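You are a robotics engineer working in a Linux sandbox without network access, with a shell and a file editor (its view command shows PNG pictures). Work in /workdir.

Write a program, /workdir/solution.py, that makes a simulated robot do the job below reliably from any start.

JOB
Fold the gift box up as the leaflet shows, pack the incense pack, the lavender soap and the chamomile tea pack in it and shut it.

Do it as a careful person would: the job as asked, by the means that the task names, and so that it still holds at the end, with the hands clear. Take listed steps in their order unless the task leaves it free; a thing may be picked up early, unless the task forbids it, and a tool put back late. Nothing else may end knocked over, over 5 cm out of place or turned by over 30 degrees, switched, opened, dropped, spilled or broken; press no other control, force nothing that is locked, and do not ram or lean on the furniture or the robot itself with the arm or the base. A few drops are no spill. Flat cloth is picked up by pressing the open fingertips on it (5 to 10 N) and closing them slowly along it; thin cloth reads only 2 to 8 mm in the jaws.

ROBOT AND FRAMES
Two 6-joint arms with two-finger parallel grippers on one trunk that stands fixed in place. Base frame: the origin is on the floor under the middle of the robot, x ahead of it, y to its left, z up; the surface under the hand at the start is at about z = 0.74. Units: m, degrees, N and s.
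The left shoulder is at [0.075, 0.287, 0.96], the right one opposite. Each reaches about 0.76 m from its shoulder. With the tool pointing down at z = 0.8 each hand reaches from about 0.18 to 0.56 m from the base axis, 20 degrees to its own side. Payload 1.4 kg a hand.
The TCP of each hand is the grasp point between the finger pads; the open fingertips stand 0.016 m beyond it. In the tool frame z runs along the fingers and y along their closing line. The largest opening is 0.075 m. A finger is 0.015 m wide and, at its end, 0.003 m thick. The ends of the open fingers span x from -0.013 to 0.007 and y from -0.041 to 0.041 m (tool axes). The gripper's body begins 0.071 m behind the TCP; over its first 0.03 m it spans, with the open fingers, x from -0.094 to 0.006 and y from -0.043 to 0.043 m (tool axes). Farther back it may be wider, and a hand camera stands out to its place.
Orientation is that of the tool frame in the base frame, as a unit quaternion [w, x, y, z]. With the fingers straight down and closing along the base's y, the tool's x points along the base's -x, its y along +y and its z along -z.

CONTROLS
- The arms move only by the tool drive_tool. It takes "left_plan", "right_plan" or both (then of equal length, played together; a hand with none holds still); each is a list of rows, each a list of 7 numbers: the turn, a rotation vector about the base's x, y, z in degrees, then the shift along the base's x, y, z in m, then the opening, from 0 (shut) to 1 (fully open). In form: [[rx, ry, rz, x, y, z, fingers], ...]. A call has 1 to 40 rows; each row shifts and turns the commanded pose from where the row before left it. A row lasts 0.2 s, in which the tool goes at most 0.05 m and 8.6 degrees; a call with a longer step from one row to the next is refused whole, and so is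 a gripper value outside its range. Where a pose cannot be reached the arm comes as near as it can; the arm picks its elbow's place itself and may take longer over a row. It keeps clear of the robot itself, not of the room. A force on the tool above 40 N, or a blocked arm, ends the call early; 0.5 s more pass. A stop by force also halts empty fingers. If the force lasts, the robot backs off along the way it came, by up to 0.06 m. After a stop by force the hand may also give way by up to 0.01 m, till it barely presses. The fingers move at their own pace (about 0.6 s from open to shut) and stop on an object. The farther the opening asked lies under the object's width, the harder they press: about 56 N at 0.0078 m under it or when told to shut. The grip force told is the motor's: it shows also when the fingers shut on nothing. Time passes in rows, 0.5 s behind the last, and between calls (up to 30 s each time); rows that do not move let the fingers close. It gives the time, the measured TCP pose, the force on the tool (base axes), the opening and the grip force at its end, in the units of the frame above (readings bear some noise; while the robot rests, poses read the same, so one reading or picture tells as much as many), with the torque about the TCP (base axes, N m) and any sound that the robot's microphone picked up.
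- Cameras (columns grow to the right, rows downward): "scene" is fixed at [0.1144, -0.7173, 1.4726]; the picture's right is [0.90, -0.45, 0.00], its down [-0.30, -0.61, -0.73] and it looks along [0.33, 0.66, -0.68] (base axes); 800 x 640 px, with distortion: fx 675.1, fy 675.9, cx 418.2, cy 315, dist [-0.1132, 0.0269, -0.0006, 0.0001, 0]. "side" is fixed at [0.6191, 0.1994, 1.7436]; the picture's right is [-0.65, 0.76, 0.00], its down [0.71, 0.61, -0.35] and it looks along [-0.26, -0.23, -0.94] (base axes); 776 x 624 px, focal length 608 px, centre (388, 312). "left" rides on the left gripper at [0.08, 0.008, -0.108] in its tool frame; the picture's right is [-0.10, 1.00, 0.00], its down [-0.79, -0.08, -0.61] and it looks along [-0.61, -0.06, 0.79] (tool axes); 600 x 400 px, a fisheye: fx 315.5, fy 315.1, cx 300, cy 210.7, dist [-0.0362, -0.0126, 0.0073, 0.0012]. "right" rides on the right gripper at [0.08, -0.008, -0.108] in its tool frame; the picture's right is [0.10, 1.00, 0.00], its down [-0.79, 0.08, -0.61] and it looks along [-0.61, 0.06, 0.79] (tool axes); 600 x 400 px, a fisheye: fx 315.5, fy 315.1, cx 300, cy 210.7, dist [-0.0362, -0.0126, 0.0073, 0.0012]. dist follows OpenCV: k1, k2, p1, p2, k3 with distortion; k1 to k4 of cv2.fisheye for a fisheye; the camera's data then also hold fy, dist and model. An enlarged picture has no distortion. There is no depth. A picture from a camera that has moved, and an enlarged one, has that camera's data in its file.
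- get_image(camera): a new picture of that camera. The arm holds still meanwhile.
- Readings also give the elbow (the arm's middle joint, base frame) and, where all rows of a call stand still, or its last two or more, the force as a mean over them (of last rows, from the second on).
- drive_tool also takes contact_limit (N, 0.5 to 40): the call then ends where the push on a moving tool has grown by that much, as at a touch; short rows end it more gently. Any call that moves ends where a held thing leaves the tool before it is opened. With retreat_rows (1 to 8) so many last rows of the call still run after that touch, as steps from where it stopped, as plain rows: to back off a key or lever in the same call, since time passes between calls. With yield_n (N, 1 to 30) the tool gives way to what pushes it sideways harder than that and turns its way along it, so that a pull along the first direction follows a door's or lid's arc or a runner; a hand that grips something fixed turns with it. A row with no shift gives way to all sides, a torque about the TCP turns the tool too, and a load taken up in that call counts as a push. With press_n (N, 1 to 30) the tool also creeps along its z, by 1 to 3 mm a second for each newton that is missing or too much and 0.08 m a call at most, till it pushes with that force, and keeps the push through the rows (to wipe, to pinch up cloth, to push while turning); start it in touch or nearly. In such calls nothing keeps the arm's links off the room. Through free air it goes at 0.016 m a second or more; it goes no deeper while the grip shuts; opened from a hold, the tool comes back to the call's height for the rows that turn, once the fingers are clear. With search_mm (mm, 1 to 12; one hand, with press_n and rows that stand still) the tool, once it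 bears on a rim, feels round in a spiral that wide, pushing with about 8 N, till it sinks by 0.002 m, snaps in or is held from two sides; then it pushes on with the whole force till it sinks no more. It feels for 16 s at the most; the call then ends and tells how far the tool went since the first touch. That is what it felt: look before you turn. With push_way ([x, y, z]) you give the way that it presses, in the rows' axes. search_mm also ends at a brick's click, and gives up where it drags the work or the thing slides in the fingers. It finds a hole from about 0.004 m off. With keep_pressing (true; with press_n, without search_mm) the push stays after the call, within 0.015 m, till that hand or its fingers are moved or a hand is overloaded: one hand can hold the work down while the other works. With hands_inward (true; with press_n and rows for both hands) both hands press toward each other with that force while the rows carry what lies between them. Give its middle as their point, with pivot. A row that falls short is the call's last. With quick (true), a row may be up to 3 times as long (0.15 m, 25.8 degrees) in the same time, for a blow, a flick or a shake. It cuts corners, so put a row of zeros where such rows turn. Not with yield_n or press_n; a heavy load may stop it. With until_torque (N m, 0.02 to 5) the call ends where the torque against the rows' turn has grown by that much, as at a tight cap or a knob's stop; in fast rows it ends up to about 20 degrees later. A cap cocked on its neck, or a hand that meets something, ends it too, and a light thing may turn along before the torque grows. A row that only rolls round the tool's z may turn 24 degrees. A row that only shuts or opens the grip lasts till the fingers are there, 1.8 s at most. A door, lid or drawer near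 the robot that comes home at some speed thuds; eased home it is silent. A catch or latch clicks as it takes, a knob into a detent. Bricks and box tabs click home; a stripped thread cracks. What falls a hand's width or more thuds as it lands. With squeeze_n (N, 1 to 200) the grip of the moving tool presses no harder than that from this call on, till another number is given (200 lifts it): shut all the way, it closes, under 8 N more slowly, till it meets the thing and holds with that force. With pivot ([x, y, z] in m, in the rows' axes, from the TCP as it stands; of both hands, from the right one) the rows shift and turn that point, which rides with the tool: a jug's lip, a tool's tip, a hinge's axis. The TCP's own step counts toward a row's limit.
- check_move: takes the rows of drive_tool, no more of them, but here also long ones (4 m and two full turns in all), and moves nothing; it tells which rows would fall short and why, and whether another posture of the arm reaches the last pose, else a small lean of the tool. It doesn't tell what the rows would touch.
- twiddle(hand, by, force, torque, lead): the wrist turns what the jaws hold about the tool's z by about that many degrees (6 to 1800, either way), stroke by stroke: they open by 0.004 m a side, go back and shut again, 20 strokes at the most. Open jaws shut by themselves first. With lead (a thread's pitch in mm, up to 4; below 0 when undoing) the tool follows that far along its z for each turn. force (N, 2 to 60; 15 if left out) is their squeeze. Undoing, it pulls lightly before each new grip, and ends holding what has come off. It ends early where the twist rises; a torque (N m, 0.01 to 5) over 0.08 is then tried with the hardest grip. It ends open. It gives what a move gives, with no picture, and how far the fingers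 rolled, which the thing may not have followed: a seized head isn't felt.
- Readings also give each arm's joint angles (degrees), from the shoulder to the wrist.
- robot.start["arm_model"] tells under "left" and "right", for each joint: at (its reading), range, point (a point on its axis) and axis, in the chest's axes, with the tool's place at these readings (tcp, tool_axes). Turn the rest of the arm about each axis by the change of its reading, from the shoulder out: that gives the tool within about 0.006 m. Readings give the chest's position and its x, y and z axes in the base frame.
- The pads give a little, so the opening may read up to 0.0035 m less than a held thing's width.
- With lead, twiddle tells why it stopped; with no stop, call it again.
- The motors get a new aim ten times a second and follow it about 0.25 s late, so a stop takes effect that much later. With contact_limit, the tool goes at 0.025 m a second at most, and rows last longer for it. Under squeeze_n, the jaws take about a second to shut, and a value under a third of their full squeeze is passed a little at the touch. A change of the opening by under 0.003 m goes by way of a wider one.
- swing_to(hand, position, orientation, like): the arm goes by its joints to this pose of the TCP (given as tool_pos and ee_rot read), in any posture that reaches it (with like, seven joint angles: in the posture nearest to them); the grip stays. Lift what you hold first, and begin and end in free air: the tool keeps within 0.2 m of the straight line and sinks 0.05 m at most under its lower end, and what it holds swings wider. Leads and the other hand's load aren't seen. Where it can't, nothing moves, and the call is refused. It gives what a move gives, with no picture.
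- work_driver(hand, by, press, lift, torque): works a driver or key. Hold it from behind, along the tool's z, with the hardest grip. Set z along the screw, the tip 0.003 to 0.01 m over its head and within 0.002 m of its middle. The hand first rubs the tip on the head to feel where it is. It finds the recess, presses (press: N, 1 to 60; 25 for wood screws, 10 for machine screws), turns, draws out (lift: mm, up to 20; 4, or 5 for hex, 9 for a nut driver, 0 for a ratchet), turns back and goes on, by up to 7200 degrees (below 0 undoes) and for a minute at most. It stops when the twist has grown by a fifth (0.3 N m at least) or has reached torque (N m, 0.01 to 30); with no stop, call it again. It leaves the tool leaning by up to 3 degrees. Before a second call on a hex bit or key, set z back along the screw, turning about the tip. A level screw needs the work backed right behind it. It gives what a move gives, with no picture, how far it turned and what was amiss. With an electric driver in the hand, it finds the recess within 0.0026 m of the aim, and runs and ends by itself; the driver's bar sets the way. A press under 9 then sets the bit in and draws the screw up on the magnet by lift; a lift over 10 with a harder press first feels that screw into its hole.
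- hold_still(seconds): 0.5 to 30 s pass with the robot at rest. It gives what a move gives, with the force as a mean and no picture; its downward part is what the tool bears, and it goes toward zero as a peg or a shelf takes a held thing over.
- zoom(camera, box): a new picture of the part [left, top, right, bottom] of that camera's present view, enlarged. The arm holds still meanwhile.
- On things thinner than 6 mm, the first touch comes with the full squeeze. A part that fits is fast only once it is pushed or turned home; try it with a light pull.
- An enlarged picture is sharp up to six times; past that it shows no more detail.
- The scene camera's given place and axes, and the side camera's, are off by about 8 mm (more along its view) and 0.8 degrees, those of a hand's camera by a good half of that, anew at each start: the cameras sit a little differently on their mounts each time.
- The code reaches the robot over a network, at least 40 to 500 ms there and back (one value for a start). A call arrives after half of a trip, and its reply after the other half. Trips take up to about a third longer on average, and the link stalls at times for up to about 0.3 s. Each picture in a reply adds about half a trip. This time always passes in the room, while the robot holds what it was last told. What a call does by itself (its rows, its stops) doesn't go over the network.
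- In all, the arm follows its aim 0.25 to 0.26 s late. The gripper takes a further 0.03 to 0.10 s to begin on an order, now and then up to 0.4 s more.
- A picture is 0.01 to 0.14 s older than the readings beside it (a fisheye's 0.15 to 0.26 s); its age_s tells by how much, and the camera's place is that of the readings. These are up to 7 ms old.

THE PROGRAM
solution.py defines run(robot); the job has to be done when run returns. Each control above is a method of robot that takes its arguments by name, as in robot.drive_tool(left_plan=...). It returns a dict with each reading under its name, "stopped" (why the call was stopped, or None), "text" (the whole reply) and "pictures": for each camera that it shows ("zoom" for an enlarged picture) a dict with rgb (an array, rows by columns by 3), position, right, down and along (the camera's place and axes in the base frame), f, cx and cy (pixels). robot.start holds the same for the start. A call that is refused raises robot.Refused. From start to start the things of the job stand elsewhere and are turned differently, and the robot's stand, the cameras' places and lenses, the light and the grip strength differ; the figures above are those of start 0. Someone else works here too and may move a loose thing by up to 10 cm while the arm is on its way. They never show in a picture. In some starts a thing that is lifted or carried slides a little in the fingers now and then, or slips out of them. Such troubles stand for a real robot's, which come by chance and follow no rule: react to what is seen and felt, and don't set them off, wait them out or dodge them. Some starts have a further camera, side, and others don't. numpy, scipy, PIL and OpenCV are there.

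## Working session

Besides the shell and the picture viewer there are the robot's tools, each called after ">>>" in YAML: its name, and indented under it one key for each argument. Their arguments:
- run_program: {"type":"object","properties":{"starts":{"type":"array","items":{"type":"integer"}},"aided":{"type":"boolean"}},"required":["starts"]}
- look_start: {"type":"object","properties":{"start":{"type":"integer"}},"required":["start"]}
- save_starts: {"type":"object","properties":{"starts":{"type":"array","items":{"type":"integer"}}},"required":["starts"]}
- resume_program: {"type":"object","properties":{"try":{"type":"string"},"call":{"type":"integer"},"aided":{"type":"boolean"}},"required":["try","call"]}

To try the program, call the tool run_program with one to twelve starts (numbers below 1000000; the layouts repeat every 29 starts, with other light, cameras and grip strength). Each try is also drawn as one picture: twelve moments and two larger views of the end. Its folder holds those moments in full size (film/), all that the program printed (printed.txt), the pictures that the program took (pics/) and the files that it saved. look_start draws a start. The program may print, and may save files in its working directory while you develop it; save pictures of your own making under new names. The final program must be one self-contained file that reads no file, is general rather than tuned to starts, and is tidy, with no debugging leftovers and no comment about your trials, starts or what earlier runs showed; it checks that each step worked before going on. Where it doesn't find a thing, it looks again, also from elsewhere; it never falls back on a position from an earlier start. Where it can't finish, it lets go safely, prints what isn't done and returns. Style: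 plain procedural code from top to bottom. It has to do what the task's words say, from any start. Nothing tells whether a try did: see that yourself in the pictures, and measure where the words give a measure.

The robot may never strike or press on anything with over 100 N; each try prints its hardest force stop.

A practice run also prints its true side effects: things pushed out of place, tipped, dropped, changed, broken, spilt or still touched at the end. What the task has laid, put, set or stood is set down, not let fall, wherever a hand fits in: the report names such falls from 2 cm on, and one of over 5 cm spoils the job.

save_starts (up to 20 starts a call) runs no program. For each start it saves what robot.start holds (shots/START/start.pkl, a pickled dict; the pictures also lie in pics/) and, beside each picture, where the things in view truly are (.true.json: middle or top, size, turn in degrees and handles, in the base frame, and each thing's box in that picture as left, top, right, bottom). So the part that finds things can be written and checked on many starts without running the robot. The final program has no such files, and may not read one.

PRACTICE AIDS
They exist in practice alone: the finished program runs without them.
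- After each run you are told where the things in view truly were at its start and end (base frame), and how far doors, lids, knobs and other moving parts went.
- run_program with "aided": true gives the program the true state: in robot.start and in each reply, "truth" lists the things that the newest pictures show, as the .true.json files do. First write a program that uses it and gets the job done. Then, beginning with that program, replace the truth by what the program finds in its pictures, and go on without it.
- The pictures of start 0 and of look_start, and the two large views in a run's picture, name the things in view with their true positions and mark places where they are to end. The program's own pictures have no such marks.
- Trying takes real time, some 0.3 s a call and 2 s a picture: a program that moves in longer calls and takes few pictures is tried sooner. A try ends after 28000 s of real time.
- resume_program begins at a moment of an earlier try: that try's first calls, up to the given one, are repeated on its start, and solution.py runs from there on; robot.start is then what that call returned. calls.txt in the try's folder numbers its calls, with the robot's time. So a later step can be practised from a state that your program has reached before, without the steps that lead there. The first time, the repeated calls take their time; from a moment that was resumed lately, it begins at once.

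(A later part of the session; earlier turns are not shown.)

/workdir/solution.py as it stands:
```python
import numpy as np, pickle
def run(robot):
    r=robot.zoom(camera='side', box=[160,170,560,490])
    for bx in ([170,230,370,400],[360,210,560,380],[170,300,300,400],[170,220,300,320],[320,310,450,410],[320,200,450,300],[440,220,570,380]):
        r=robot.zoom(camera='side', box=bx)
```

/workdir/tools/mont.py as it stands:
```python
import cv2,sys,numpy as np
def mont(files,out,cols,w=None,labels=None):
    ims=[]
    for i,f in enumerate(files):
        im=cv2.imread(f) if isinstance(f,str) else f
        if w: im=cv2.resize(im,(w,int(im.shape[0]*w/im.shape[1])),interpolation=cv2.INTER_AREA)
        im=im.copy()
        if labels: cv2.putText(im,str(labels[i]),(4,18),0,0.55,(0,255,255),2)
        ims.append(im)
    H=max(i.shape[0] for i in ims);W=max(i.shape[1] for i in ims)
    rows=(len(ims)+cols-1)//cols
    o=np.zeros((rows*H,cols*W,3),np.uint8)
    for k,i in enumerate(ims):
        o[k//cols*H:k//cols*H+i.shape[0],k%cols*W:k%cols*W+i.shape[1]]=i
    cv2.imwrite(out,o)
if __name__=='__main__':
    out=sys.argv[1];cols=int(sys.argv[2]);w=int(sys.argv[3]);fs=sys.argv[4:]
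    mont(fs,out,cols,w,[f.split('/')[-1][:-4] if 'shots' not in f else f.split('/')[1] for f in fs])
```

```bash
cd /workdir; python3 - <<'E'
import json,glob,numpy as np
from collections import defaultdict
acc=defaultdict(list)
for s in range(20):
    T={}
    for f in glob.glob(f'/workdir/shots/{s}/pics/*.true.json'):
        for t in json.load(open(f))['things']: T.setdefault(t['name'],{}).update(t)
    b=np.array(T['gift box']['centre'][:2]); 
    try: fl=np.array(T['gift box lid flap']['pivot'][:2]); iw=np.array(T['gift box inner wall']['pivot'][:2])
    except KeyError: print(s,list(T)); continue
    Y=(fl-iw)/np.linalg.norm(fl-iw); X=np.array([Y[1],-Y[0]])
    for n,t in T.items():
        for k in('pivot','centre','handles','top'):
            if k in t and n.startswith('gift'):
                p=np.array(t[k]).reshape(-1,3)[0]
                acc[n,k].append([(p[:2]-b)@X,(p[:2]-b)@Y,p[2]])
for k,v in acc.items(): print(k,np.round(np.mean(v,0)*1000,1),np.round(np.std(v,0)*1000,1),len(v))
E
cat > tools/rect17.py <<'E'
import json,cv2,numpy as np
def load(p):
    c=json.load(open(p+'.json')); c['rgb']=cv2.imread(p+'.png'); return c
c=load('runs/004_start17/pics/001_zoom')
a=np.radians(13.3);X=np.array([np.cos(a),np.sin(a),0]);Y=np.array([-np.sin(a),np.cos(a),0]);o=np.array([.437,-.092,.743])
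S=3000
u,v=np.meshgrid(np.arange(1800),np.arange(1020))
P=o+(u/S-0.24)[...,None]*Y+(v/S-0.17)[...,None]*X
out=np.zeros((1020,1800,3),np.uint8)
for k in [1,2,3]:
    c=load(f'runs/004_start17/pics/00{k}_zoom')
    d=P-c['position']; z=d@c['along']
    mx=(c['f']*(d@c['right'])/z+c['cx']).astype('f4');my=(c['f']*(d@c['down'])/z+c['cy']).astype('f4')
    im=cv2.remap(c['rgb'],mx,my,cv2.INTER_CUBIC); m=(mx>1)&(my>1)&(mx<c['rgb'].shape[1]-2)&(my<c['rgb'].shape[0]-2)
    out[m]=im[m]
cv2.imwrite('v/rect.png',out)
E
python3 tools/rect17.py
```

```text
2 ['gift box', 'incense pack', 'gift box inside', 'lavender soap', 'chamomile tea pack', 'gift box front wall', 'gift box wall top', 'gift box left side', 'gift box left front ear', 'gift box inner wall', 'gift box right side', 'gift box right front ear', 'gift box back wall', 'gift box left back ear', 'gift box right back ear', 'gift box lid']
3 ['gift box', 'incense pack', 'gift box inside', 'lavender soap', 'chamomile tea pack', 'gift box front wall', 'gift box wall top', 'gift box inner wall', 'gift box right front ear', 'gift box right side', 'gift box left front ear', 'gift box left side', 'gift box back wall', 'gift box right back ear', 'gift box left back ear', 'gift box lid']
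4 ['gift box', 'incense pack', 'gift box inside', 'lavender soap', 'chamomile tea pack', 'gift box left side', 'gift box left back ear', 'gift box left front ear', 'gift box back wall', 'gift box front wall', 'gift box wall top', 'gift box inner wall', 'gift box left lid wing', 'gift box right side', 'gift box lid', 'gift box right back ear']
6 ['gift box', 'incense pack', 'gift box inside', 'lavender soap', 'chamomile tea pack', 'gift box front wall', 'gift box wall top', 'gift box right side', 'gift box left side', 'gift box inner wall', 'gift box back wall', 'gift box right front ear', 'gift box right lid wing', 'gift box left front ear', 'gift box lid', 'gift box right back ear']
9 ['gift box', 'incense pack', 'gift box inside', 'lavender soap', 'chamomile tea pack', 'gift box lid flap', 'gift box lid', 'gift box right lid wing', 'gift box left lid wing', 'gift box left back ear', 'gift box back wall', 'gift box left side', 'gift box right back ear', 'gift box left front ear', 'gift box front wall', 'gift box right side']
15 ['gift box', 'incense pack', 'gift box inside', 'lavender soap', 'chamomile tea pack', 'gift box left side', 'gift box left front ear', 'gift box front wall', 'gift box left back ear', 'gift box wall top', 'gift box inner wall', 'gift box back wall', 'gift box right side', 'gift box right front ear', 'gift box left lid wing', 'gift box right back ear']
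16 ['gift box', 'incense pack', 'gift box inside', 'lavender soap', 'chamomile tea pack', 'gift box front wall', 'gift box wall top', 'gift box inner wall', 'gift box right front ear', 'gift box left front ear', 'gift box lid', 'gift box right side', 'gift box back wall', 'gift box left side', 'gift box left lid wing', 'gift box right lid wing']
18 ['gift box', 'incense pack', 'gift box inside', 'lavender soap', 'chamomile tea pack', 'gift box front wall', 'gift box wall top', 'gift box inner wall', 'gift box right front ear', 'gift box right side', 'gift box left front ear', 'gift box left side', 'gift box back wall', 'gift box right back ear', 'gift box left back ear', 'gift box lid']
('gift box', 'centre') [  0.   0. 741.] [0. 0. 0.] 12
('gift box inside', 'top') [-1.00e-01  1.60e+00  7.43e+02] [0.4 0.5 0. ] 12
('gift box left side', 'pivot') [-91.6  -0.  741. ] [0.3 0.4 0. ] 10
('gift box left side', 'centre') [-1.157e+02 -2.000e-01  7.410e+02] [0.3 0.4 0. ] 10
('gift box left front ear', 'pivot') [-116.3  -78.3  741. ] [0.3 0.3 0. ] 9
('gift box left front ear', 'centre') [-115.4 -107.5  741. ] [0.5 0.4 0. ] 9
('gift box left front ear', 'handles') [-105.9 -130.2  741. ] [0.4 0.4 0. ] 9
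('gift box front wall', 'pivot') [-3.00e-01 -8.17e+01  7.41e+02] [0.3 0.4 0. ] 12
('gift box front wall', 'centre') [-1.000e-01 -1.058e+02  7.410e+02] [0.4 0.4 0. ] 12
('gift box left back ear', 'pivot') [-116.4   78.2  741. ] [0.4 0.4 0. ] 9
('gift box left back ear', 'centre') [-115.6  105.1  741. ] [0.5 0.3 0. ] 9
('gift box left back ear', 'handles') [-106.1  125.7  741. ] [0.2 0.4 0. ] 9
('gift box wall top', 'pivot') [-1.000e-01 -1.296e+02  7.410e+02] [0.5 0.5 0. ] 12
('gift box wall top', 'centre') [-2.000e-01 -1.331e+02  7.410e+02] [0.5 0.4 0. ] 12
('gift box back wall', 'pivot') [  0.   81.4 741. ] [0.3 0.3 0. ] 12
('gift box back wall', 'centre') [-2.000e-01  1.058e+02  7.410e+02] [0.4 0.4 0. ] 12
('gift box inner wall', 'pivot') [-1.000e-01 -1.365e+02  7.410e+02] [0.3 0.4 0. ] 12
('gift box inner wall', 'centre') [  -0.  -160.1  741. ] [0.5 0.4 0. ] 12
('gift box inner wall', 'handles') [-2.000e-01 -1.758e+02  7.410e+02] [0.5 0.3 0. ] 12
('gift box lid', 'pivot') [  0.  129.6 741. ] [0.4 0.4 0. ] 11
('gift box lid', 'centre') [-3.000e-01  2.062e+02  7.410e+02] [0.4 0.3 0. ] 11
('gift box left lid wing', 'pivot') [-87.2 206.2 741. ] [0.5 0.4 0. ] 10
('gift box left lid wing', 'centre') [-105.4  209.3  741. ] [0.4 0.3 0. ] 10
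('gift box left lid wing', 'handles') [-119.1  220.3  741. ] [0.5 0.4 0. ] 10
('gift box lid flap', 'pivot') [-1.000e-01  2.825e+02  7.410e+02] [0.3 0.4 0. ] 12
('gift box lid flap', 'centre') [-2.000e-01  3.023e+02  7.410e+02] [0.6 0.5 0. ] 12
('gift box lid flap', 'handles') [-2.000e-01  3.145e+02  7.410e+02] [0.5 0.3 0. ] 12
('gift box right side', 'pivot') [9.15e+01 1.00e-01 7.41e+02] [0.3 0.2 0. ] 9
('gift box right side', 'centre') [115.5  -0.  741. ] [0.4 0.4 0. ] 9
('gift box right lid wing', 'pivot') [ 86.9 206.2 741. ] [0.6 0.5 0. ] 6
('gift box right lid wing', 'centre') [105.1 209.3 741. ] [0.4 0.5 0. ] 6
('gift box right lid wing', 'handles') [118.9 220.3 741. ] [0.5 0.5 0. ] 6
('gift box right front ear', 'pivot') [116.2 -78.1 741. ] [0.2 0.3 0. ] 4
('gift box right front ear', 'centre') [ 115.5 -107.6  741. ] [0.4 0.3 0. ] 4
('gift box right front ear', 'handles') [ 111.1 -130.3  741. ] [0.5 0.2 0. ] 4
('gift box right back ear', 'pivot') [116.   78.3 741. ] [0.3 0.6 0. ] 4
('gift box right back ear', 'centre') [115.4 105.4 741. ] [0.6 0.6 0. ] 4
('gift box right back ear', 'handles') [111.2 125.7 741. ] [0.4 0.5 0. ] 4
```

View /workdir/v/rect.png

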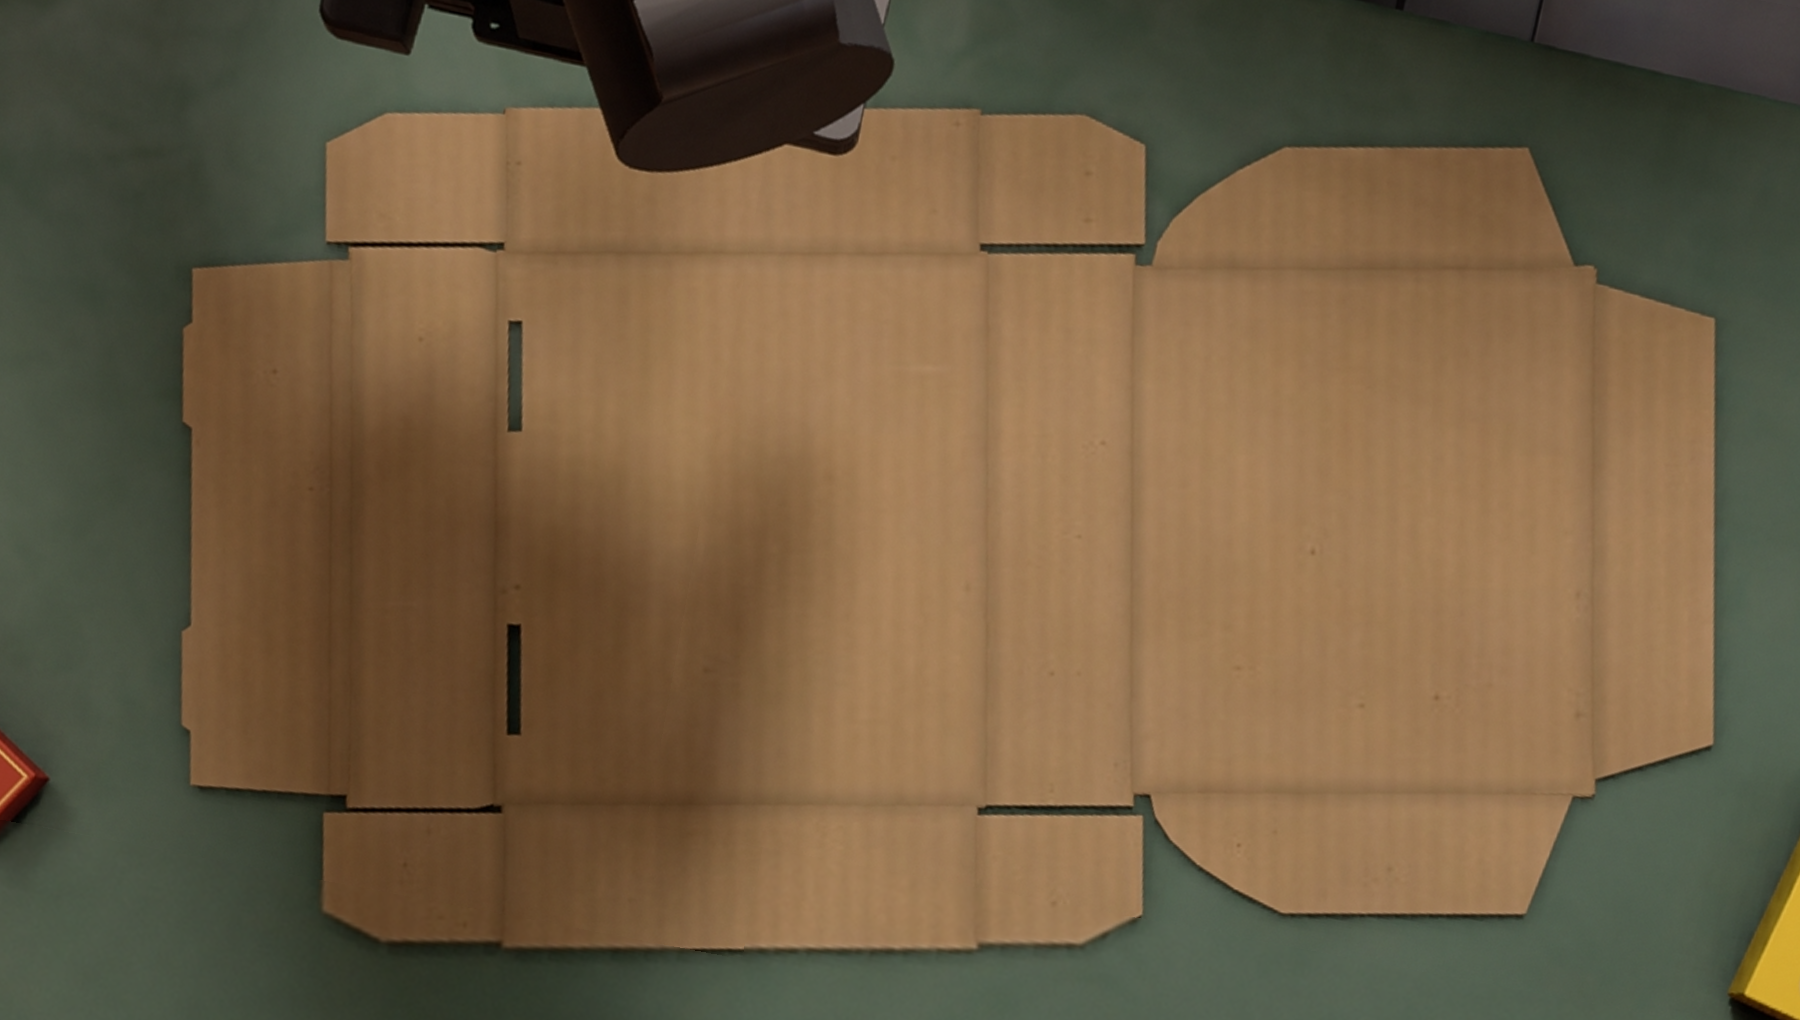

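```bash
cd /workdir
mkdir -p src; cat > src/kin.py <<'E'
import numpy as np
from scipy.spatial.transform import Rotation as Rot

def rotv(v):
    return Rot.from_rotvec(np.radians(v)).as_matrix()

def rotvec_of(R):
    return np.degrees(Rot.from_matrix(R).as_rotvec())

def axis_rot(a, deg):
    t = np.radians(deg)
    K = np.array([[0, -a[2], a[1]], [a[2], 0, -a[0]], [-a[1], a[0], 0]])
    return np.eye(3) + np.sin(t) * K + (1 - np.cos(t)) * K @ K

JI = [0, 1, 3, 4, 5, 6]
def fk(m, q, chest=np.array([0, 0, .96])):
    """q: six joint angles. Returns tcp, R, joint points, joint axes."""
    R = np.eye(3); t = np.zeros(3); pts = []; axs = []
    for k, j in enumerate(JI):
        a = np.array(m['axis'][j], float); a /= np.linalg.norm(a); p = np.array(m['point'][j])
        pts.append(R @ p + t + chest); axs.append(R @ a)
        Rj = axis_rot(a, q[k] - m['at'][j])
        t = t + R @ (p - Rj @ p); R = R @ Rj
    return R @ np.array(m['tcp']) + t + chest, R @ np.array(m['tool_axes']).T, np.array(pts), np.array(axs)

def jac(p, pts, axs):
    return np.vstack([np.cross(axs, p - pts).T, axs.T])

def ik(m, p, R, q0=None, iters=40):
    lo, hi = np.array([m['range'][j] for j in JI]).T
    q = np.array([m['at'][j] for j in JI] if q0 is None else q0, float)
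    for _ in range(iters):
        pp, RR, pts, axs = fk(m, q)
        e = np.r_[p - pp, 0.2 * Rot.from_matrix(R @ RR.T).as_rotvec()]
        if np.linalg.norm(e) < 1e-5: break
        J = jac(pp, pts, axs); J[3:] *= 0.2
        dq = np.degrees(np.linalg.solve(J.T @ J + 1e-4 * np.eye(6), J.T @ e))
        q = np.clip(q + dq * min(1, 25 / np.abs(dq).max()), lo, hi)
    return q, np.linalg.norm(e), np.minimum(q - lo, hi - q)
E
cat > src/e1.py <<'E'
import pickle
LOG=[]
CMD={}; NOW={}; GR={'left':1.,'right':1.}
def pose(r,h):
    w,x,y,z=r[h+'_ee_rot']; return np.array(r[h+'_tool_pos']),Rot.from_quat([x,y,z,w]).as_matrix()
def go(robot,h,p,R,g=None,v=0.03,hold=0,tag='',**kw):
    p0,R0=CMD[h]; d=np.array(p)-p0; rv=rotvec_of(R@R0.T)
    n=int(max(1,np.ceil(np.linalg.norm(d)/v),np.ceil(np.linalg.norm(rv)/7)))
    if g is not None: GR[h]=g
    rows=[list(rv/n)+list(d/n)+[GR[h]]]*n+[[0]*6+[GR[h]]]*hold
    r=robot.drive_tool(**{h+'_plan':rows},**kw)
    CMD[h]=(np.array(p),R)
    pp,RR=pose(r,h)
    print(tag,h,'t',r['time_s'],'cmd',np.round(np.array(p)*1000,1),'err',np.round((pp-p)*1000,1),np.round(rotvec_of(RR@R.T),1),'F',r[h+'_force'],'w',r[h+'_grip_width'],r['stopped'],list(r.get('pictures',{})))
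    LOG.append({k:v for k,v in r.items() if k!='pictures'})
    return r
D=np.diag([-1.,1,-1])
def run(robot):
    s=robot.start
    for h in('left','right'): CMD[h]=pose(s,h)
    go(robot,'left',[.25,.45,.98],D)
    r=go(robot,'right',[.35,-.30,.85],D); print(r['text'])
    go(robot,'right',[.35,-.30,.85],D,hold=3)
    go(robot,'right',[.35,-.30,.85],D,hold=3)
    go(robot,'right',[.35,-.30,.80],D)
    r=robot.zoom(camera='side',box=[100,150,700,624])
    for z in np.arange(.78,.729,-.005): go(robot,'right',[.35,-.30,z],D,hold=2,tag='dn')
    for z in np.arange(.735,.781,.005): go(robot,'right',[.35,-.30,z],D,hold=2,tag='up')
    for y in np.arange(1,7): go(robot,'right',[.35,-.30+y*.002,.78],D,hold=2,tag='y+')
    for y in np.arange(5,-1,-1): go(robot,'right',[.35,-.30+y*.002,.78],D,hold=2,tag='y-')
    for y in np.arange(1,7): go(robot,'right',[.35+y*.002,-.30,.78],D,hold=2,tag='x+')
    for y in np.arange(5,-1,-1): go(robot,'right',[.35+y*.002,-.30,.78],D,hold=2,tag='x-')
    def shot():
        c=s['pictures']['side']; p=CMD['right'][0]+[0,0,.04]; d=p-c['position']; z=d@c['along']
        u=c['f']*(d@c['right'])/z+c['cx']; v=c['f']*(d@c['down'])/z+c['cy']
        robot.zoom(camera='side',box=[int(u-150),int(v-120),int(u+150),int(v+120)])
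        robot.zoom(camera='side',box=[int(u-50),int(v+10),int(u+50),int(v+100)])
        robot.get_image(camera='right')
    Rz=lambda a: rotv([0,0,a])@D
    go(robot,'right',[.35,-.30,.80],Rz(-15)); shot()
    go(robot,'right',[.35,-.30,.80],Rz(75)); shot()
    go(robot,'right',[.35,-.30,.80],Rz(75),g=0,hold=4); shot()
    go(robot,'right',[.35,-.30,.80],Rz(-100),g=0.5); shot()
E
cat src/kin.py src/e1.py > solution.py
```

```text
(no output)
```

>>> run_program:
  starts: [6]
  aided: true

```text
start 6: the program ran to its end; ended at 75 s after 67 calls; force stops 0; side effects: none; picture: runs/005_start6/film.png
truly, at the start (base frame, m): gift box middle [0.309, -0.069, 0.741], turned 22.0 degrees; incense pack middle [0.638, -0.322, 0.75], turned 168.0 degrees; gift box inside top [0.309, -0.067, 0.743], turned 22.0 degrees; lavender soap middle [0.229, 0.347, 0.75], turned -73.0 degrees; chamomile tea pack middle [0.466, 0.374, 0.75], turned -74.0 degrees; gift box front wall middle [0.35, -0.166, 0.741], turned to -0.0 degrees (shut 90.0, open 0.0); gift box wall top middle [0.36, -0.192, 0.741], turned to -0.0 degrees (shut 90.0, open 0.0); gift box right side middle [0.416, -0.024, 0.741], turned to 0.0 degrees (shut 90.0, open 0.0); gift box left side middle [0.203, -0.113, 0.741], turned to 0.0 degrees (shut 90.0, open 0.0); gift box inner wall middle [0.371, -0.217, 0.741], turned to 0.0 degrees (shut 90.0, open 0.0); gift box back wall middle [0.269, 0.029, 0.741], turned to -0.0 degrees (shut 90.0, open 0.0); gift box right front ear middle [0.457, -0.124, 0.741], turned to -0.0 degrees (shut 90.0, open 0.0); gift box right lid wing middle [0.327, 0.165, 0.741], turned to 0.0 degrees (shut 90.0, open 0.0); gift box left front ear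 middle [0.244, -0.212, 0.741], turned to -0.0 degrees (shut 90.0, open 0.0); gift box lid middle [0.231, 0.122, 0.741], turned to 0.0 degrees (shut 90.0, open 0.0); gift box right back ear middle [0.376, 0.073, 0.741], turned to 0.0 degrees (shut 90.0, open 0.0)
truly, at the end (base frame, m): gift box middle [0.309, -0.069, 0.741], turned 22.0 degrees; incense pack middle [0.638, -0.322, 0.75], turned 168.0 degrees; gift box inside top [0.309, -0.067, 0.743], turned 22.0 degrees; lavender soap middle [0.229, 0.347, 0.75], turned -73.0 degrees; chamomile tea pack middle [0.466, 0.374, 0.75], turned -74.0 degrees; gift box inner wall middle [0.371, -0.217, 0.741], turned to 0.0 degrees (shut 90.0, open 0.0); gift box wall top middle [0.36, -0.192, 0.741], turned to -0.0 degrees (shut 90.0, open 0.0); gift box front wall middle [0.35, -0.166, 0.741], turned to -0.0 degrees (shut 90.0, open 0.0); gift box left front ear middle [0.244, -0.212, 0.741], turned to -0.0 degrees (shut 90.0, open 0.0); gift box right front ear middle [0.457, -0.124, 0.741], turned to -0.0 degrees (shut 90.0, open 0.0); gift box left side middle [0.203, -0.113, 0.741], turned to 0.0 degrees (shut 90.0, open 0.0); gift box right side middle [0.416, -0.024, 0.741], turned to 0.0 degrees (shut 90.0, open 0.0); gift box lid flap middle [0.194, 0.211, 0.741], turned to 0.0 degrees (shut 90.0, open 0.0); gift box back wall middle [0.269, 0.029, 0.741], turned to -0.0 degrees (shut 90.0, open 0.0); gift box left back ear middle [0.163, -0.015, 0.741], turned to 0.0 degrees (shut 90.0, open 0.0); teal t-shirt middle [0.309, -0.672, 0.789]
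truly, parts that move: gift box front wall turns from 90 (shut) to 0 (open) degrees: -0 at the start, -0 to -0 on the way, -0 at the end; gift box wall top turns from 90 (shut) to 0 (open) degrees: -0 at the start, -0 to -0 on the way, -0 at the end; gift box right side turns from 90 (shut) to 0 (open) degrees: 0 at the start, 0 to 0 on the way, 0 at the end; gift box left side turns from 90 (shut) to 0 (open) degrees: 0 at the start, 0 to 0 on the way, 0 at the end; gift box inner wall turns from 90 (shut) to 0 (open) degrees: 0 at the start, 0 to 0 on the way, 0 at the end; gift box back wall turns from 90 (shut) to 0 (open) degrees: -0 at the start, -0 to -0 on the way, -0 at the end; gift box right front ear turns from 90 (shut) to 0 (open) degrees: -0 at the start, -0 to -0 on the way, -0 at the end; gift box right lid wing turns from 90 (shut) to 0 (open) degrees: 0 at the start, 0 to 0 on the way, 0 at the end
1] F [-0.1, 0.2, -0.2] w 0.0752 None []
y- right t 41.8 cmd [ 350. -290.  780.] err [-0.8  2.  -1.6] [0.6 0.3 0. ] F [0.1, 0.9, -0.6] w 0.0752 None []
y- right t 43.0 cmd [ 350. -292.  780.] err [-0.6  2.7 -1.5] [0.5 0.3 0. ] F [0.2, -1.2, -0.3] w 0.0752 None []
y- right t 44.1 cmd [ 350. -294.  780.] err [-0.7  2.4 -1.5] [0.5 0.3 0. ] F [0.4, 0.0, -0.3] w 0.0752 None []
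y- right t 45.3 cmd [ 350. -296.  780.] err [-0.7  2.6 -1.4] [0.5 0.3 0. ] F [-0.4, 0.6, -0.7] w 0.0752 None []
y- right t 46.5 cmd [ 350. -298.  780.] err [-0.2  2.2 -1.3] [0.5 0.2 0. ] F [0.1, 0.9, -0.5] w 0.0752 None []
y- right t 47.6 cmd [ 350. -300.  780.] err [ 0.   2.2 -1.2] [0.5 0.2 0. ] F [-0.1, 0.1, -1.0] w 0.0752 None []
x+ right t 48.8 cmd [ 352. -300.  780.] err [0.2 2.2 0.2] [ 0.5 -0.1  0. ] F [-1.1, -0.6, -0.6] w 0.0752 None []
x+ right t 50.0 cmd [ 354. -300.  780.] err [-0.5  2.   0.3] [ 0.5 -0.1  0. ] F [-2.2, -0.2, 0.7] w 0.0752 None []
x+ right t 51.2 cmd [ 356. -300.  780.] err [-0.3  2.   0.5] [ 0.5 -0.2  0. ] F [-1.3, 0.6, -0.8] w 0.0752 None []
x+ right t 52.4 cmd [ 358. -300.  780.] err [-0.2  1.8  0.2] [ 0.5 -0.2  0. ] F [-1.4, 0.9, 0.7] w 0.0752 None []
x+ right t 53.5 cmd [ 360. -300.  780.] err [0.  1.9 0.8] [ 0.5 -0.2  0.1] F [-1.0, -0.3, 0.8] w 0.0752 None []
x+ right t 54.7 cmd [ 362. -300.  780.] err [0.4 1.8 0.2] [ 0.5 -0.2  0. ] F [-1.4, 1.1, 0.6] w 0.0752 None []
x- right t 55.9 cmd [ 360. -300.  780.] err [ 0.1  2.1 -0.5] [0.5 0.1 0.1] F [1.9, 0.9, -0.2] w 0.0752 None []
x- right t 57.0 cmd [ 358. -300.  780.] err [ 0.7  2.2 -1. ] [0.5 0.2 0.1] F [1.1, -0.1, -1.5] w 0.0752 None []
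x- right t 58.2 cmd [ 356. -300.  780.] err [-0.3  2.1 -1.3] [0.5 0.3 0.1] F [1.9, 0.7, -1.0] w 0.0752 None []
x- right t 59.4 cmd [ 354. -300.  780.] err [-0.2  1.9 -1. ] [0.5 0.5 0.1] F [1.4, 0.7, 0.0] w 0.0752 None []
x- right t 60.6 cmd [ 352. -300.  780.] err [-0.7  1.8 -1.2] [0.5 0.5 0.1] F [1.5, 0.1, 0.0] w 0.0752 None []
x- right t 61.8 cmd [ 350. -300.  780.] err [-0.7  1.9 -0.5] [0.5 0.5 0.1] F [1.3, 0.6, -0.4] w 0.0752 None []
 right t 62.9 cmd [ 350. -300.  800.] err [-0.8  0.4 -1.6] [0.  0.3 0.3] F [-0.1, 0.3, -1.8] w 0.0752 None []
 right t 66.5 cmd [ 350. -300.  800.] err [-0.6 -0.3 -0.8] [ 0.1  0.2 -0.2] F [1.7, -0.5, -0.4] w 0.0752 None []
 right t 68.9 cmd [ 350. -300.  800.] err [-0.5 -0.3 -0.4] [ 0.   0.2 -0.2] F [-0.3, 0.3, -0.2] w 0.0001 None []
 right t 74.8 cmd [ 350. -300.  800.] err [-0.6  0.9 -0.1] [0.  0.2 0.1] F [4.1, -0.6, -0.7] w 0.0379 None []
```

```bash
cd /workdir; head -52 runs/005_start6/printed.txt | cut -c1-150 | sed 's/ w 0.0752 None \[\]//'; ls runs/005_start6/pics; python3 tools/mont.py v/a.jpg 4 480 $(ls runs/005_start6/pics/0*.png | grep -v 000_ | tail -12)
```

```text
 left t 2.9 cmd [250. 450. 980.] err [-2.5 -0.2 -0.1] [0.2 0.2 0.1] F [-1.5, -2.1, -1.3] w 0.0751 None []
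 right t 5.0 cmd [ 350. -300.  850.] err [0.8 0.8 1.8] [-0.2 -0.3  0. ] F [1.8, 0.1, -0.6] w 0.075 None []
time_s: 5.0
left_tool_pos: [0.2476, 0.4498, 0.98]
left_ee_rot: [-0.002, -0.001, 1.0, 0.002]
left_force: [-1.4, -1.6, -0.1]
left_ft_torque: [0.03, 0.04, 0.0]
left_grip_width: 0.0751
left_gripper_force: 0.1
left_joint angles: [-32.7, 0.8, 0.0, 103.8, 75.4, 90.3, -32.6]
left_elbow: [0.0798, 0.3138, 1.2242]
right_tool_pos: [0.3508, -0.2992, 0.8518]
right_ee_rot: [0.003, 0.0, 1.0, -0.002]
right_force: [1.8, 0.1, -0.6]
right_ft_torque: [-0.02, 0.04, -0.04]
right_grip_width: 0.075
right_gripper_force: 0.0
right_joint angles: [0.2, 19.9, 0.0, 111.2, 48.6, 90.2, 0.2]
right_elbow: [0.1706, -0.3007, 1.2062]
right joints allow a turn about the tool's z of: [120.0, -120.0]
chest position: [0.0, -0.0001, 0.96]
chest axes: [[1.0, 0.0, 0.0], [0.0, 1.0, 0.0], [0.0, 0.0, 1.0]]
 right t 6.4 cmd [ 350. -300.  850.] err [0.7 0.9 1.7] [-0.2 -0.2  0. ] F [0.2, -0.3, 0.6] w 0.075 None []
 right t 7.8 cmd [ 350. -300.  850.] err [0.7 0.9 1.7] [-0.2 -0.2  0. ] F [0.5, -0.7, 0.0] w 0.075 None []
 right t 8.8 cmd [ 350. -300.  800.] err [0.3 0.1 0.1] [-0.2 -0.3  0. ] F [0.8, -0.4, 0.9] w 0.075 None []
dn right t 10.1 cmd [ 350. -300.  780.] err [-0.5  0.3  0.5] [-0.2  0.   0. ] F [0.3, -0.7, 0.4] w 0.075 None []
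dn right t 11.2 cmd [ 350. -300.  775.] err [ 0.7 -0.2  0.4] [-0.2 -0.1  0. ] F [-0.1, 0.2, -0.2] w 0.075 None []
dn right t 12.4 cmd [ 350. -300.  770.] err [ 0.8 -0.3  1.5] [-0.2 -0.2  0. ] F [1.3, 0.2, 0.3] w 0.075 None []
dn right t 13.6 cmd [ 350. -300.  765.] err [-0.1 -0.3  1.7] [-0.2 -0.1  0.1] F [-0.5, -0.2, 0.8] w 0.075 None []
dn right t 14.8 cmd [ 350. -300.  760.] err [0.3 0.3 1.5] [-0.2  0.   0.1] F [-0.6, 0.1, 1.0] w 0.075 None []
dn right t 16.0 cmd [ 350. -300.  755.] err [1.2 0.2 1.3] [-0.2 -0.1  0.1] F [0.2, 0.4, 1.8] w 0.075 None []
dn right t 17.1 cmd [ 350. -300.  750.] err [1.6 0.3 5.8] [-0.2 -0.2  0.1] F [-2.1, -0.3, 4.3] w 0.0749 None []
dn right t 18.3 cmd [ 350. -300.  745.] err [ 1.4  0.2 10.3] [-0.1 -0.2  0.1] F [-2.4, 0.2, 6.9] w 0.0749 None []
dn right t 19.5 cmd [ 350. -300.  740.] err [ 1.4  0.3 14.9] [ 0.1 -0.2  0.1] F [-3.2, -1.5, 9.6] w 0.0748 None []
dn right t 20.6 cmd [ 350. -300.  735.] err [ 1.3  0.6 19.1] [0.5 0.  0.2] F [-2.5, -1.9, 14.5] w 0.0748 None []
dn right t 21.8 cmd [ 350. -300.  730.] err [ 1.3  0.6 23.7] [0.8 0.1 0.2] F [-4.9, -2.0, 16.6] w 0.0748 None []
up right t 23.0 cmd [ 350. -300.  735.] err [ 1.3  0.5 19. ] [0.8 0.1 0.2] F [-2.2, -1.4, 13.7] w 0.0748 None []
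up right t 24.2 cmd [ 350. -300.  740.] err [ 1.4  0.5 14.4] [0.8 0.1 0.2] F [-1.2, -1.2, 9.9] w 0.0751 None []
up right t 25.4 cmd [ 350. -300.  745.] err [1.4 0.3 9.7] [0.8 0.1 0.2] F [-0.1, -1.2, 6.7] w 0.0751 None []
up right t 26.5 cmd [ 350. -300.  750.] err [1.4 0.3 5. ] [0.8 0.1 0.2] F [-0.7, -1.1, 4.0] w 0.0751 None []
up right t 27.7 cmd [ 350. -300.  755.] err [1.1 0.2 0.4] [0.8 0.1 0.1] F [0.6, -1.0, 1.0]
up right t 28.9 cmd [ 350. -300.  760.] err [-0.7 -0.2 -2.8] [0.6 0.3 0.1] F [1.2, 0.2, -0.3]
up right t 30.1 cmd [ 350. -300.  765.] err [-0.8  1.  -2.1] [0.6 0.2 0.1] F [1.0, -0.7, -0.6]
up right t 31.2 cmd [ 350. -300.  770.] err [-1.8  0.9 -2.6] [0.6 0.3 0.1] F [1.4, -0.4, -0.3]
up right t 32.4 cmd [ 350. -300.  775.] err [-1.8  1.1 -2.4] [0.6 0.3 0.1] F [-0.1, 0.2, -1.3]
up right t 33.6 cmd [ 350. -300.  780.] err [-2.3  1.  -2.2] [0.6 0.3 0.1] F [0.8, 0.5, -1.2]
y+ right t 34.7 cmd [ 350. -298.  780.] err [-2.2  1.  -2.3] [0.6 0.3 0.1] F [-0.1, 0.6, -1.0]
y+ right t 35.9 cmd [ 350. -296.  780.] err [-2.2  0.7 -2.2] [0.6 0.3 0.1] F [-0.1, 0.3, -0.5]
y+ right t 37.1 cmd [ 350. -294.  780.] err [-2.2  0.5 -2.1] [0.6 0.3 0.1] F [-0.5, -0.1, -0.6]
y+ right t 38.3 cmd [ 350. -292.  780.] err [-0.8  1.3 -1.5] [0.6 0.3 0. ] F [-0.9, -0.4, -0.3]
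y+ right t 39.4 cmd [ 350. -290.  780.] err [-1.   1.3 -1.5] [0.6 0.3 0.1] F [0.5, -0.7, -0.3]
y+ right t 40.6 cmd [ 350. -288.  780.] err [-1.   1.2 -1.5] [0.6 0.3 0.1] F [-0.1, 0.2, -0.2]
000_left.json
000_left.png
000_right.json
000_right.png
000_scene.json
000_scene.png
000_side.json
000_side.png
007_zoom.json
007_zoom.png
064_zoom.json
064_zoom.png
065_zoom.json
065_zoom.png
066_right.json
066_right.png
068_zoom.json
068_zoom.png
069_zoom.json
069_zoom.png
070_right.json
070_right.png
073_zoom.json
073_zoom.png
074_zoom.json
074_zoom.png
075_right.json
075_right.png
078_zoom.json
078_zoom.png
079_zoom.json
079_zoom.png
080_right.json
080_right.png
```

View /workdir/v/a.jpg

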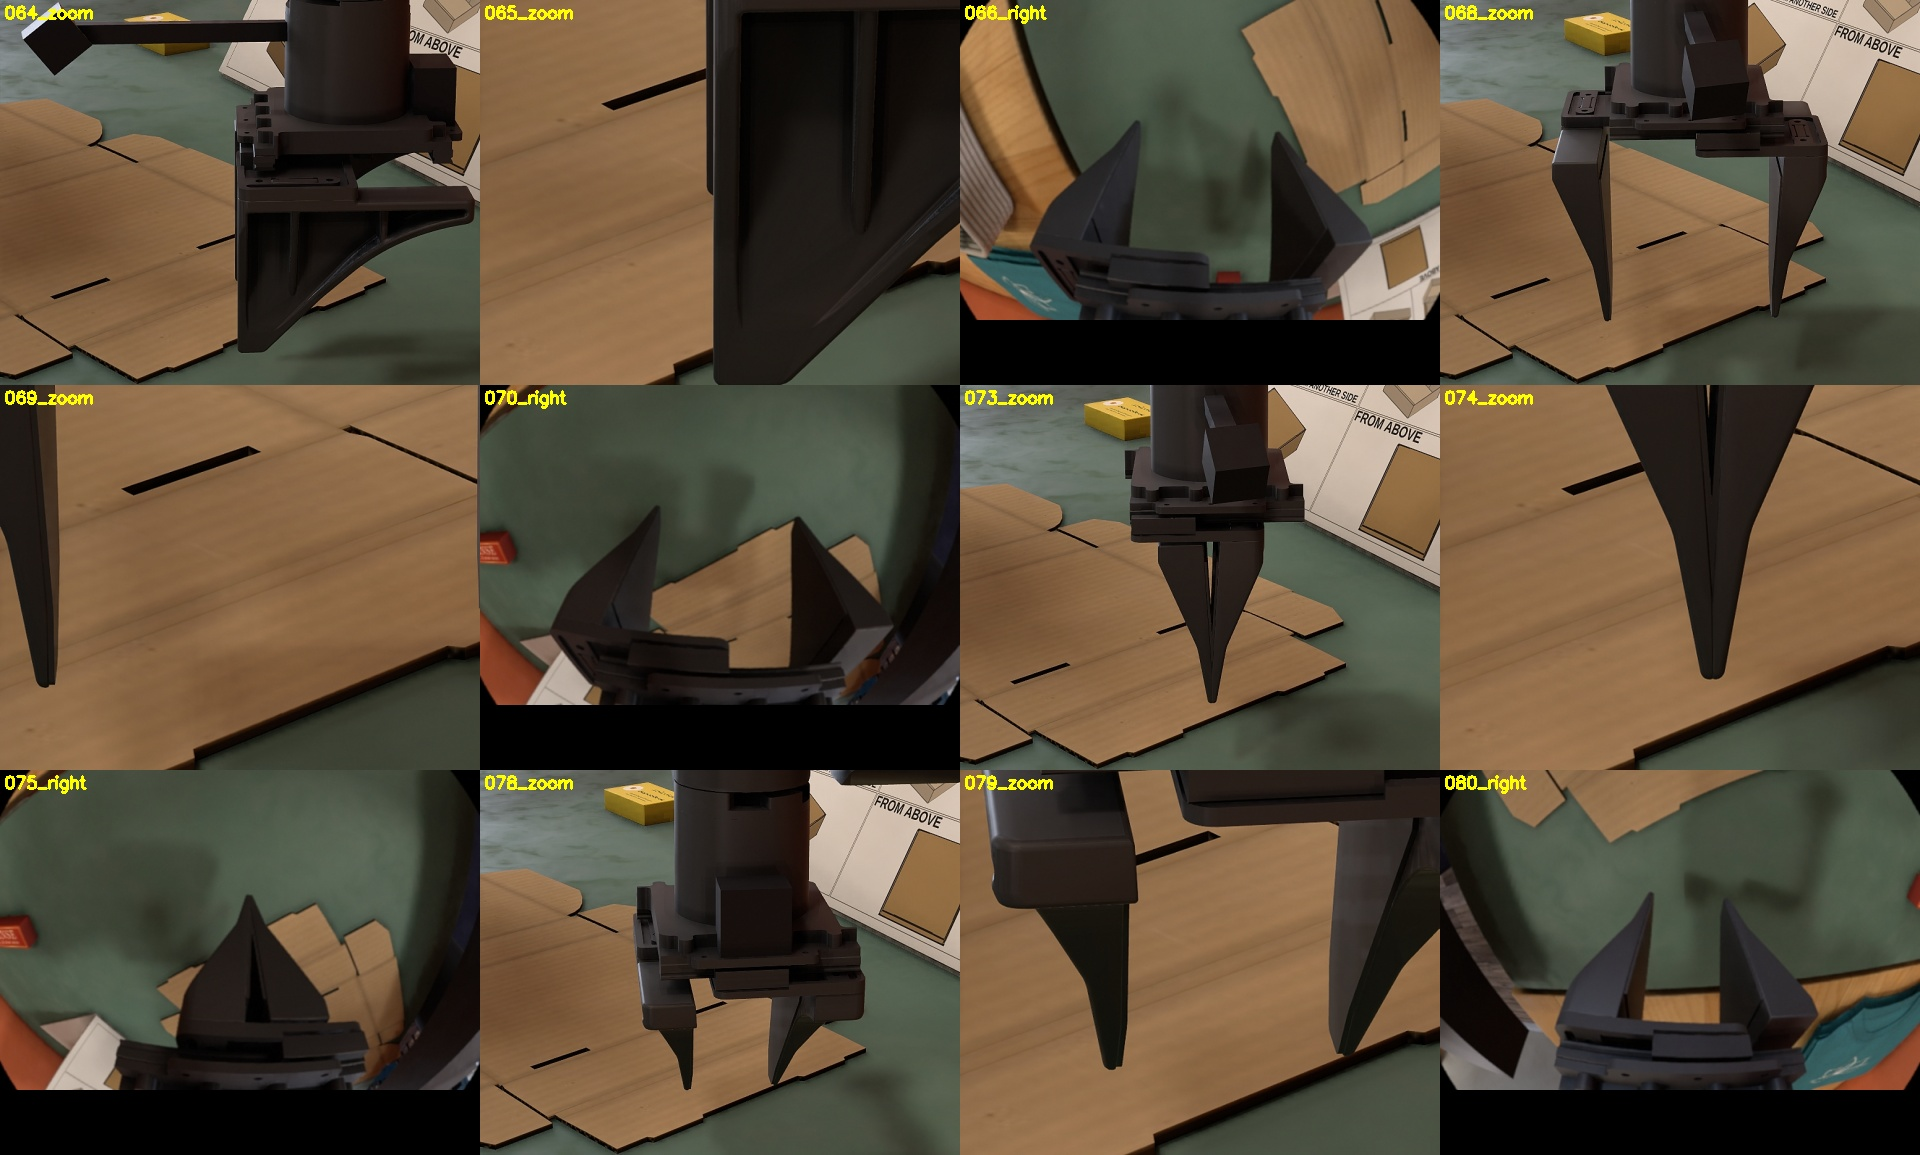

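```bash
cd /workdir; cat > tools/grip.py <<'E'
import json,cv2,numpy as np,sys
sys.path.insert(0,'src')
from kin import *
def load(p):
    c=json.load(open(p+'.json')); c['rgb']=cv2.imread(p+'.png'); return c
D=np.diag([-1.,1,-1])
outs=[]
for n,yaw,plane,off in (('064',-15,'xz',-.04),('068',75,'yz',.006),('073',75,'yz',.006)):
    c=load(f'runs/005_start6/pics/{n}_zoom'); R=rotv([0,0,yaw])@D; o=np.array([.3495,-.3,.7992])
    S=4000
    u,v=np.meshgrid(np.arange(880 if plane=='xz' else 560),np.arange(720))
    z=v/S-.15
    if plane=='xz': L=np.stack([.1-u/S,0*z+off,z],-1)
    else: L=np.stack([0*z+off,u/S-.07,z],-1)
    P=o+L@R.T
    d=P-c['position']; zz=d@c['along']
    mx=(c['f']*(d@c['right'])/zz+c['cx']).astype('f4');my=(c['f']*(d@c['down'])/zz+c['cy']).astype('f4')
    im=cv2.remap(c['rgb'],mx,my,cv2.INTER_CUBIC); im=(255*(im/255.)**.6).astype('u1')
    for k in range(0,720,40):
        cv2.line(im,(0,k),(im.shape[1],k),(255,255,0) if k==600 else (120,120,0),1); cv2.putText(im,str(k//4-150),(0,k-2),0,.4,(0,255,255))
    for k in range(0,im.shape[1],40):
        cv2.line(im,(k,0),(k,720),(120,120,0),1); cv2.putText(im,str(100-k//4 if plane=='xz' else k//4-70),(k,715),0,.4,(0,255,255))
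    outs.append(im)
cv2.imwrite('v/a.jpg',np.hstack(outs))
E
python3 tools/grip.py
```

```text
(no output)
```

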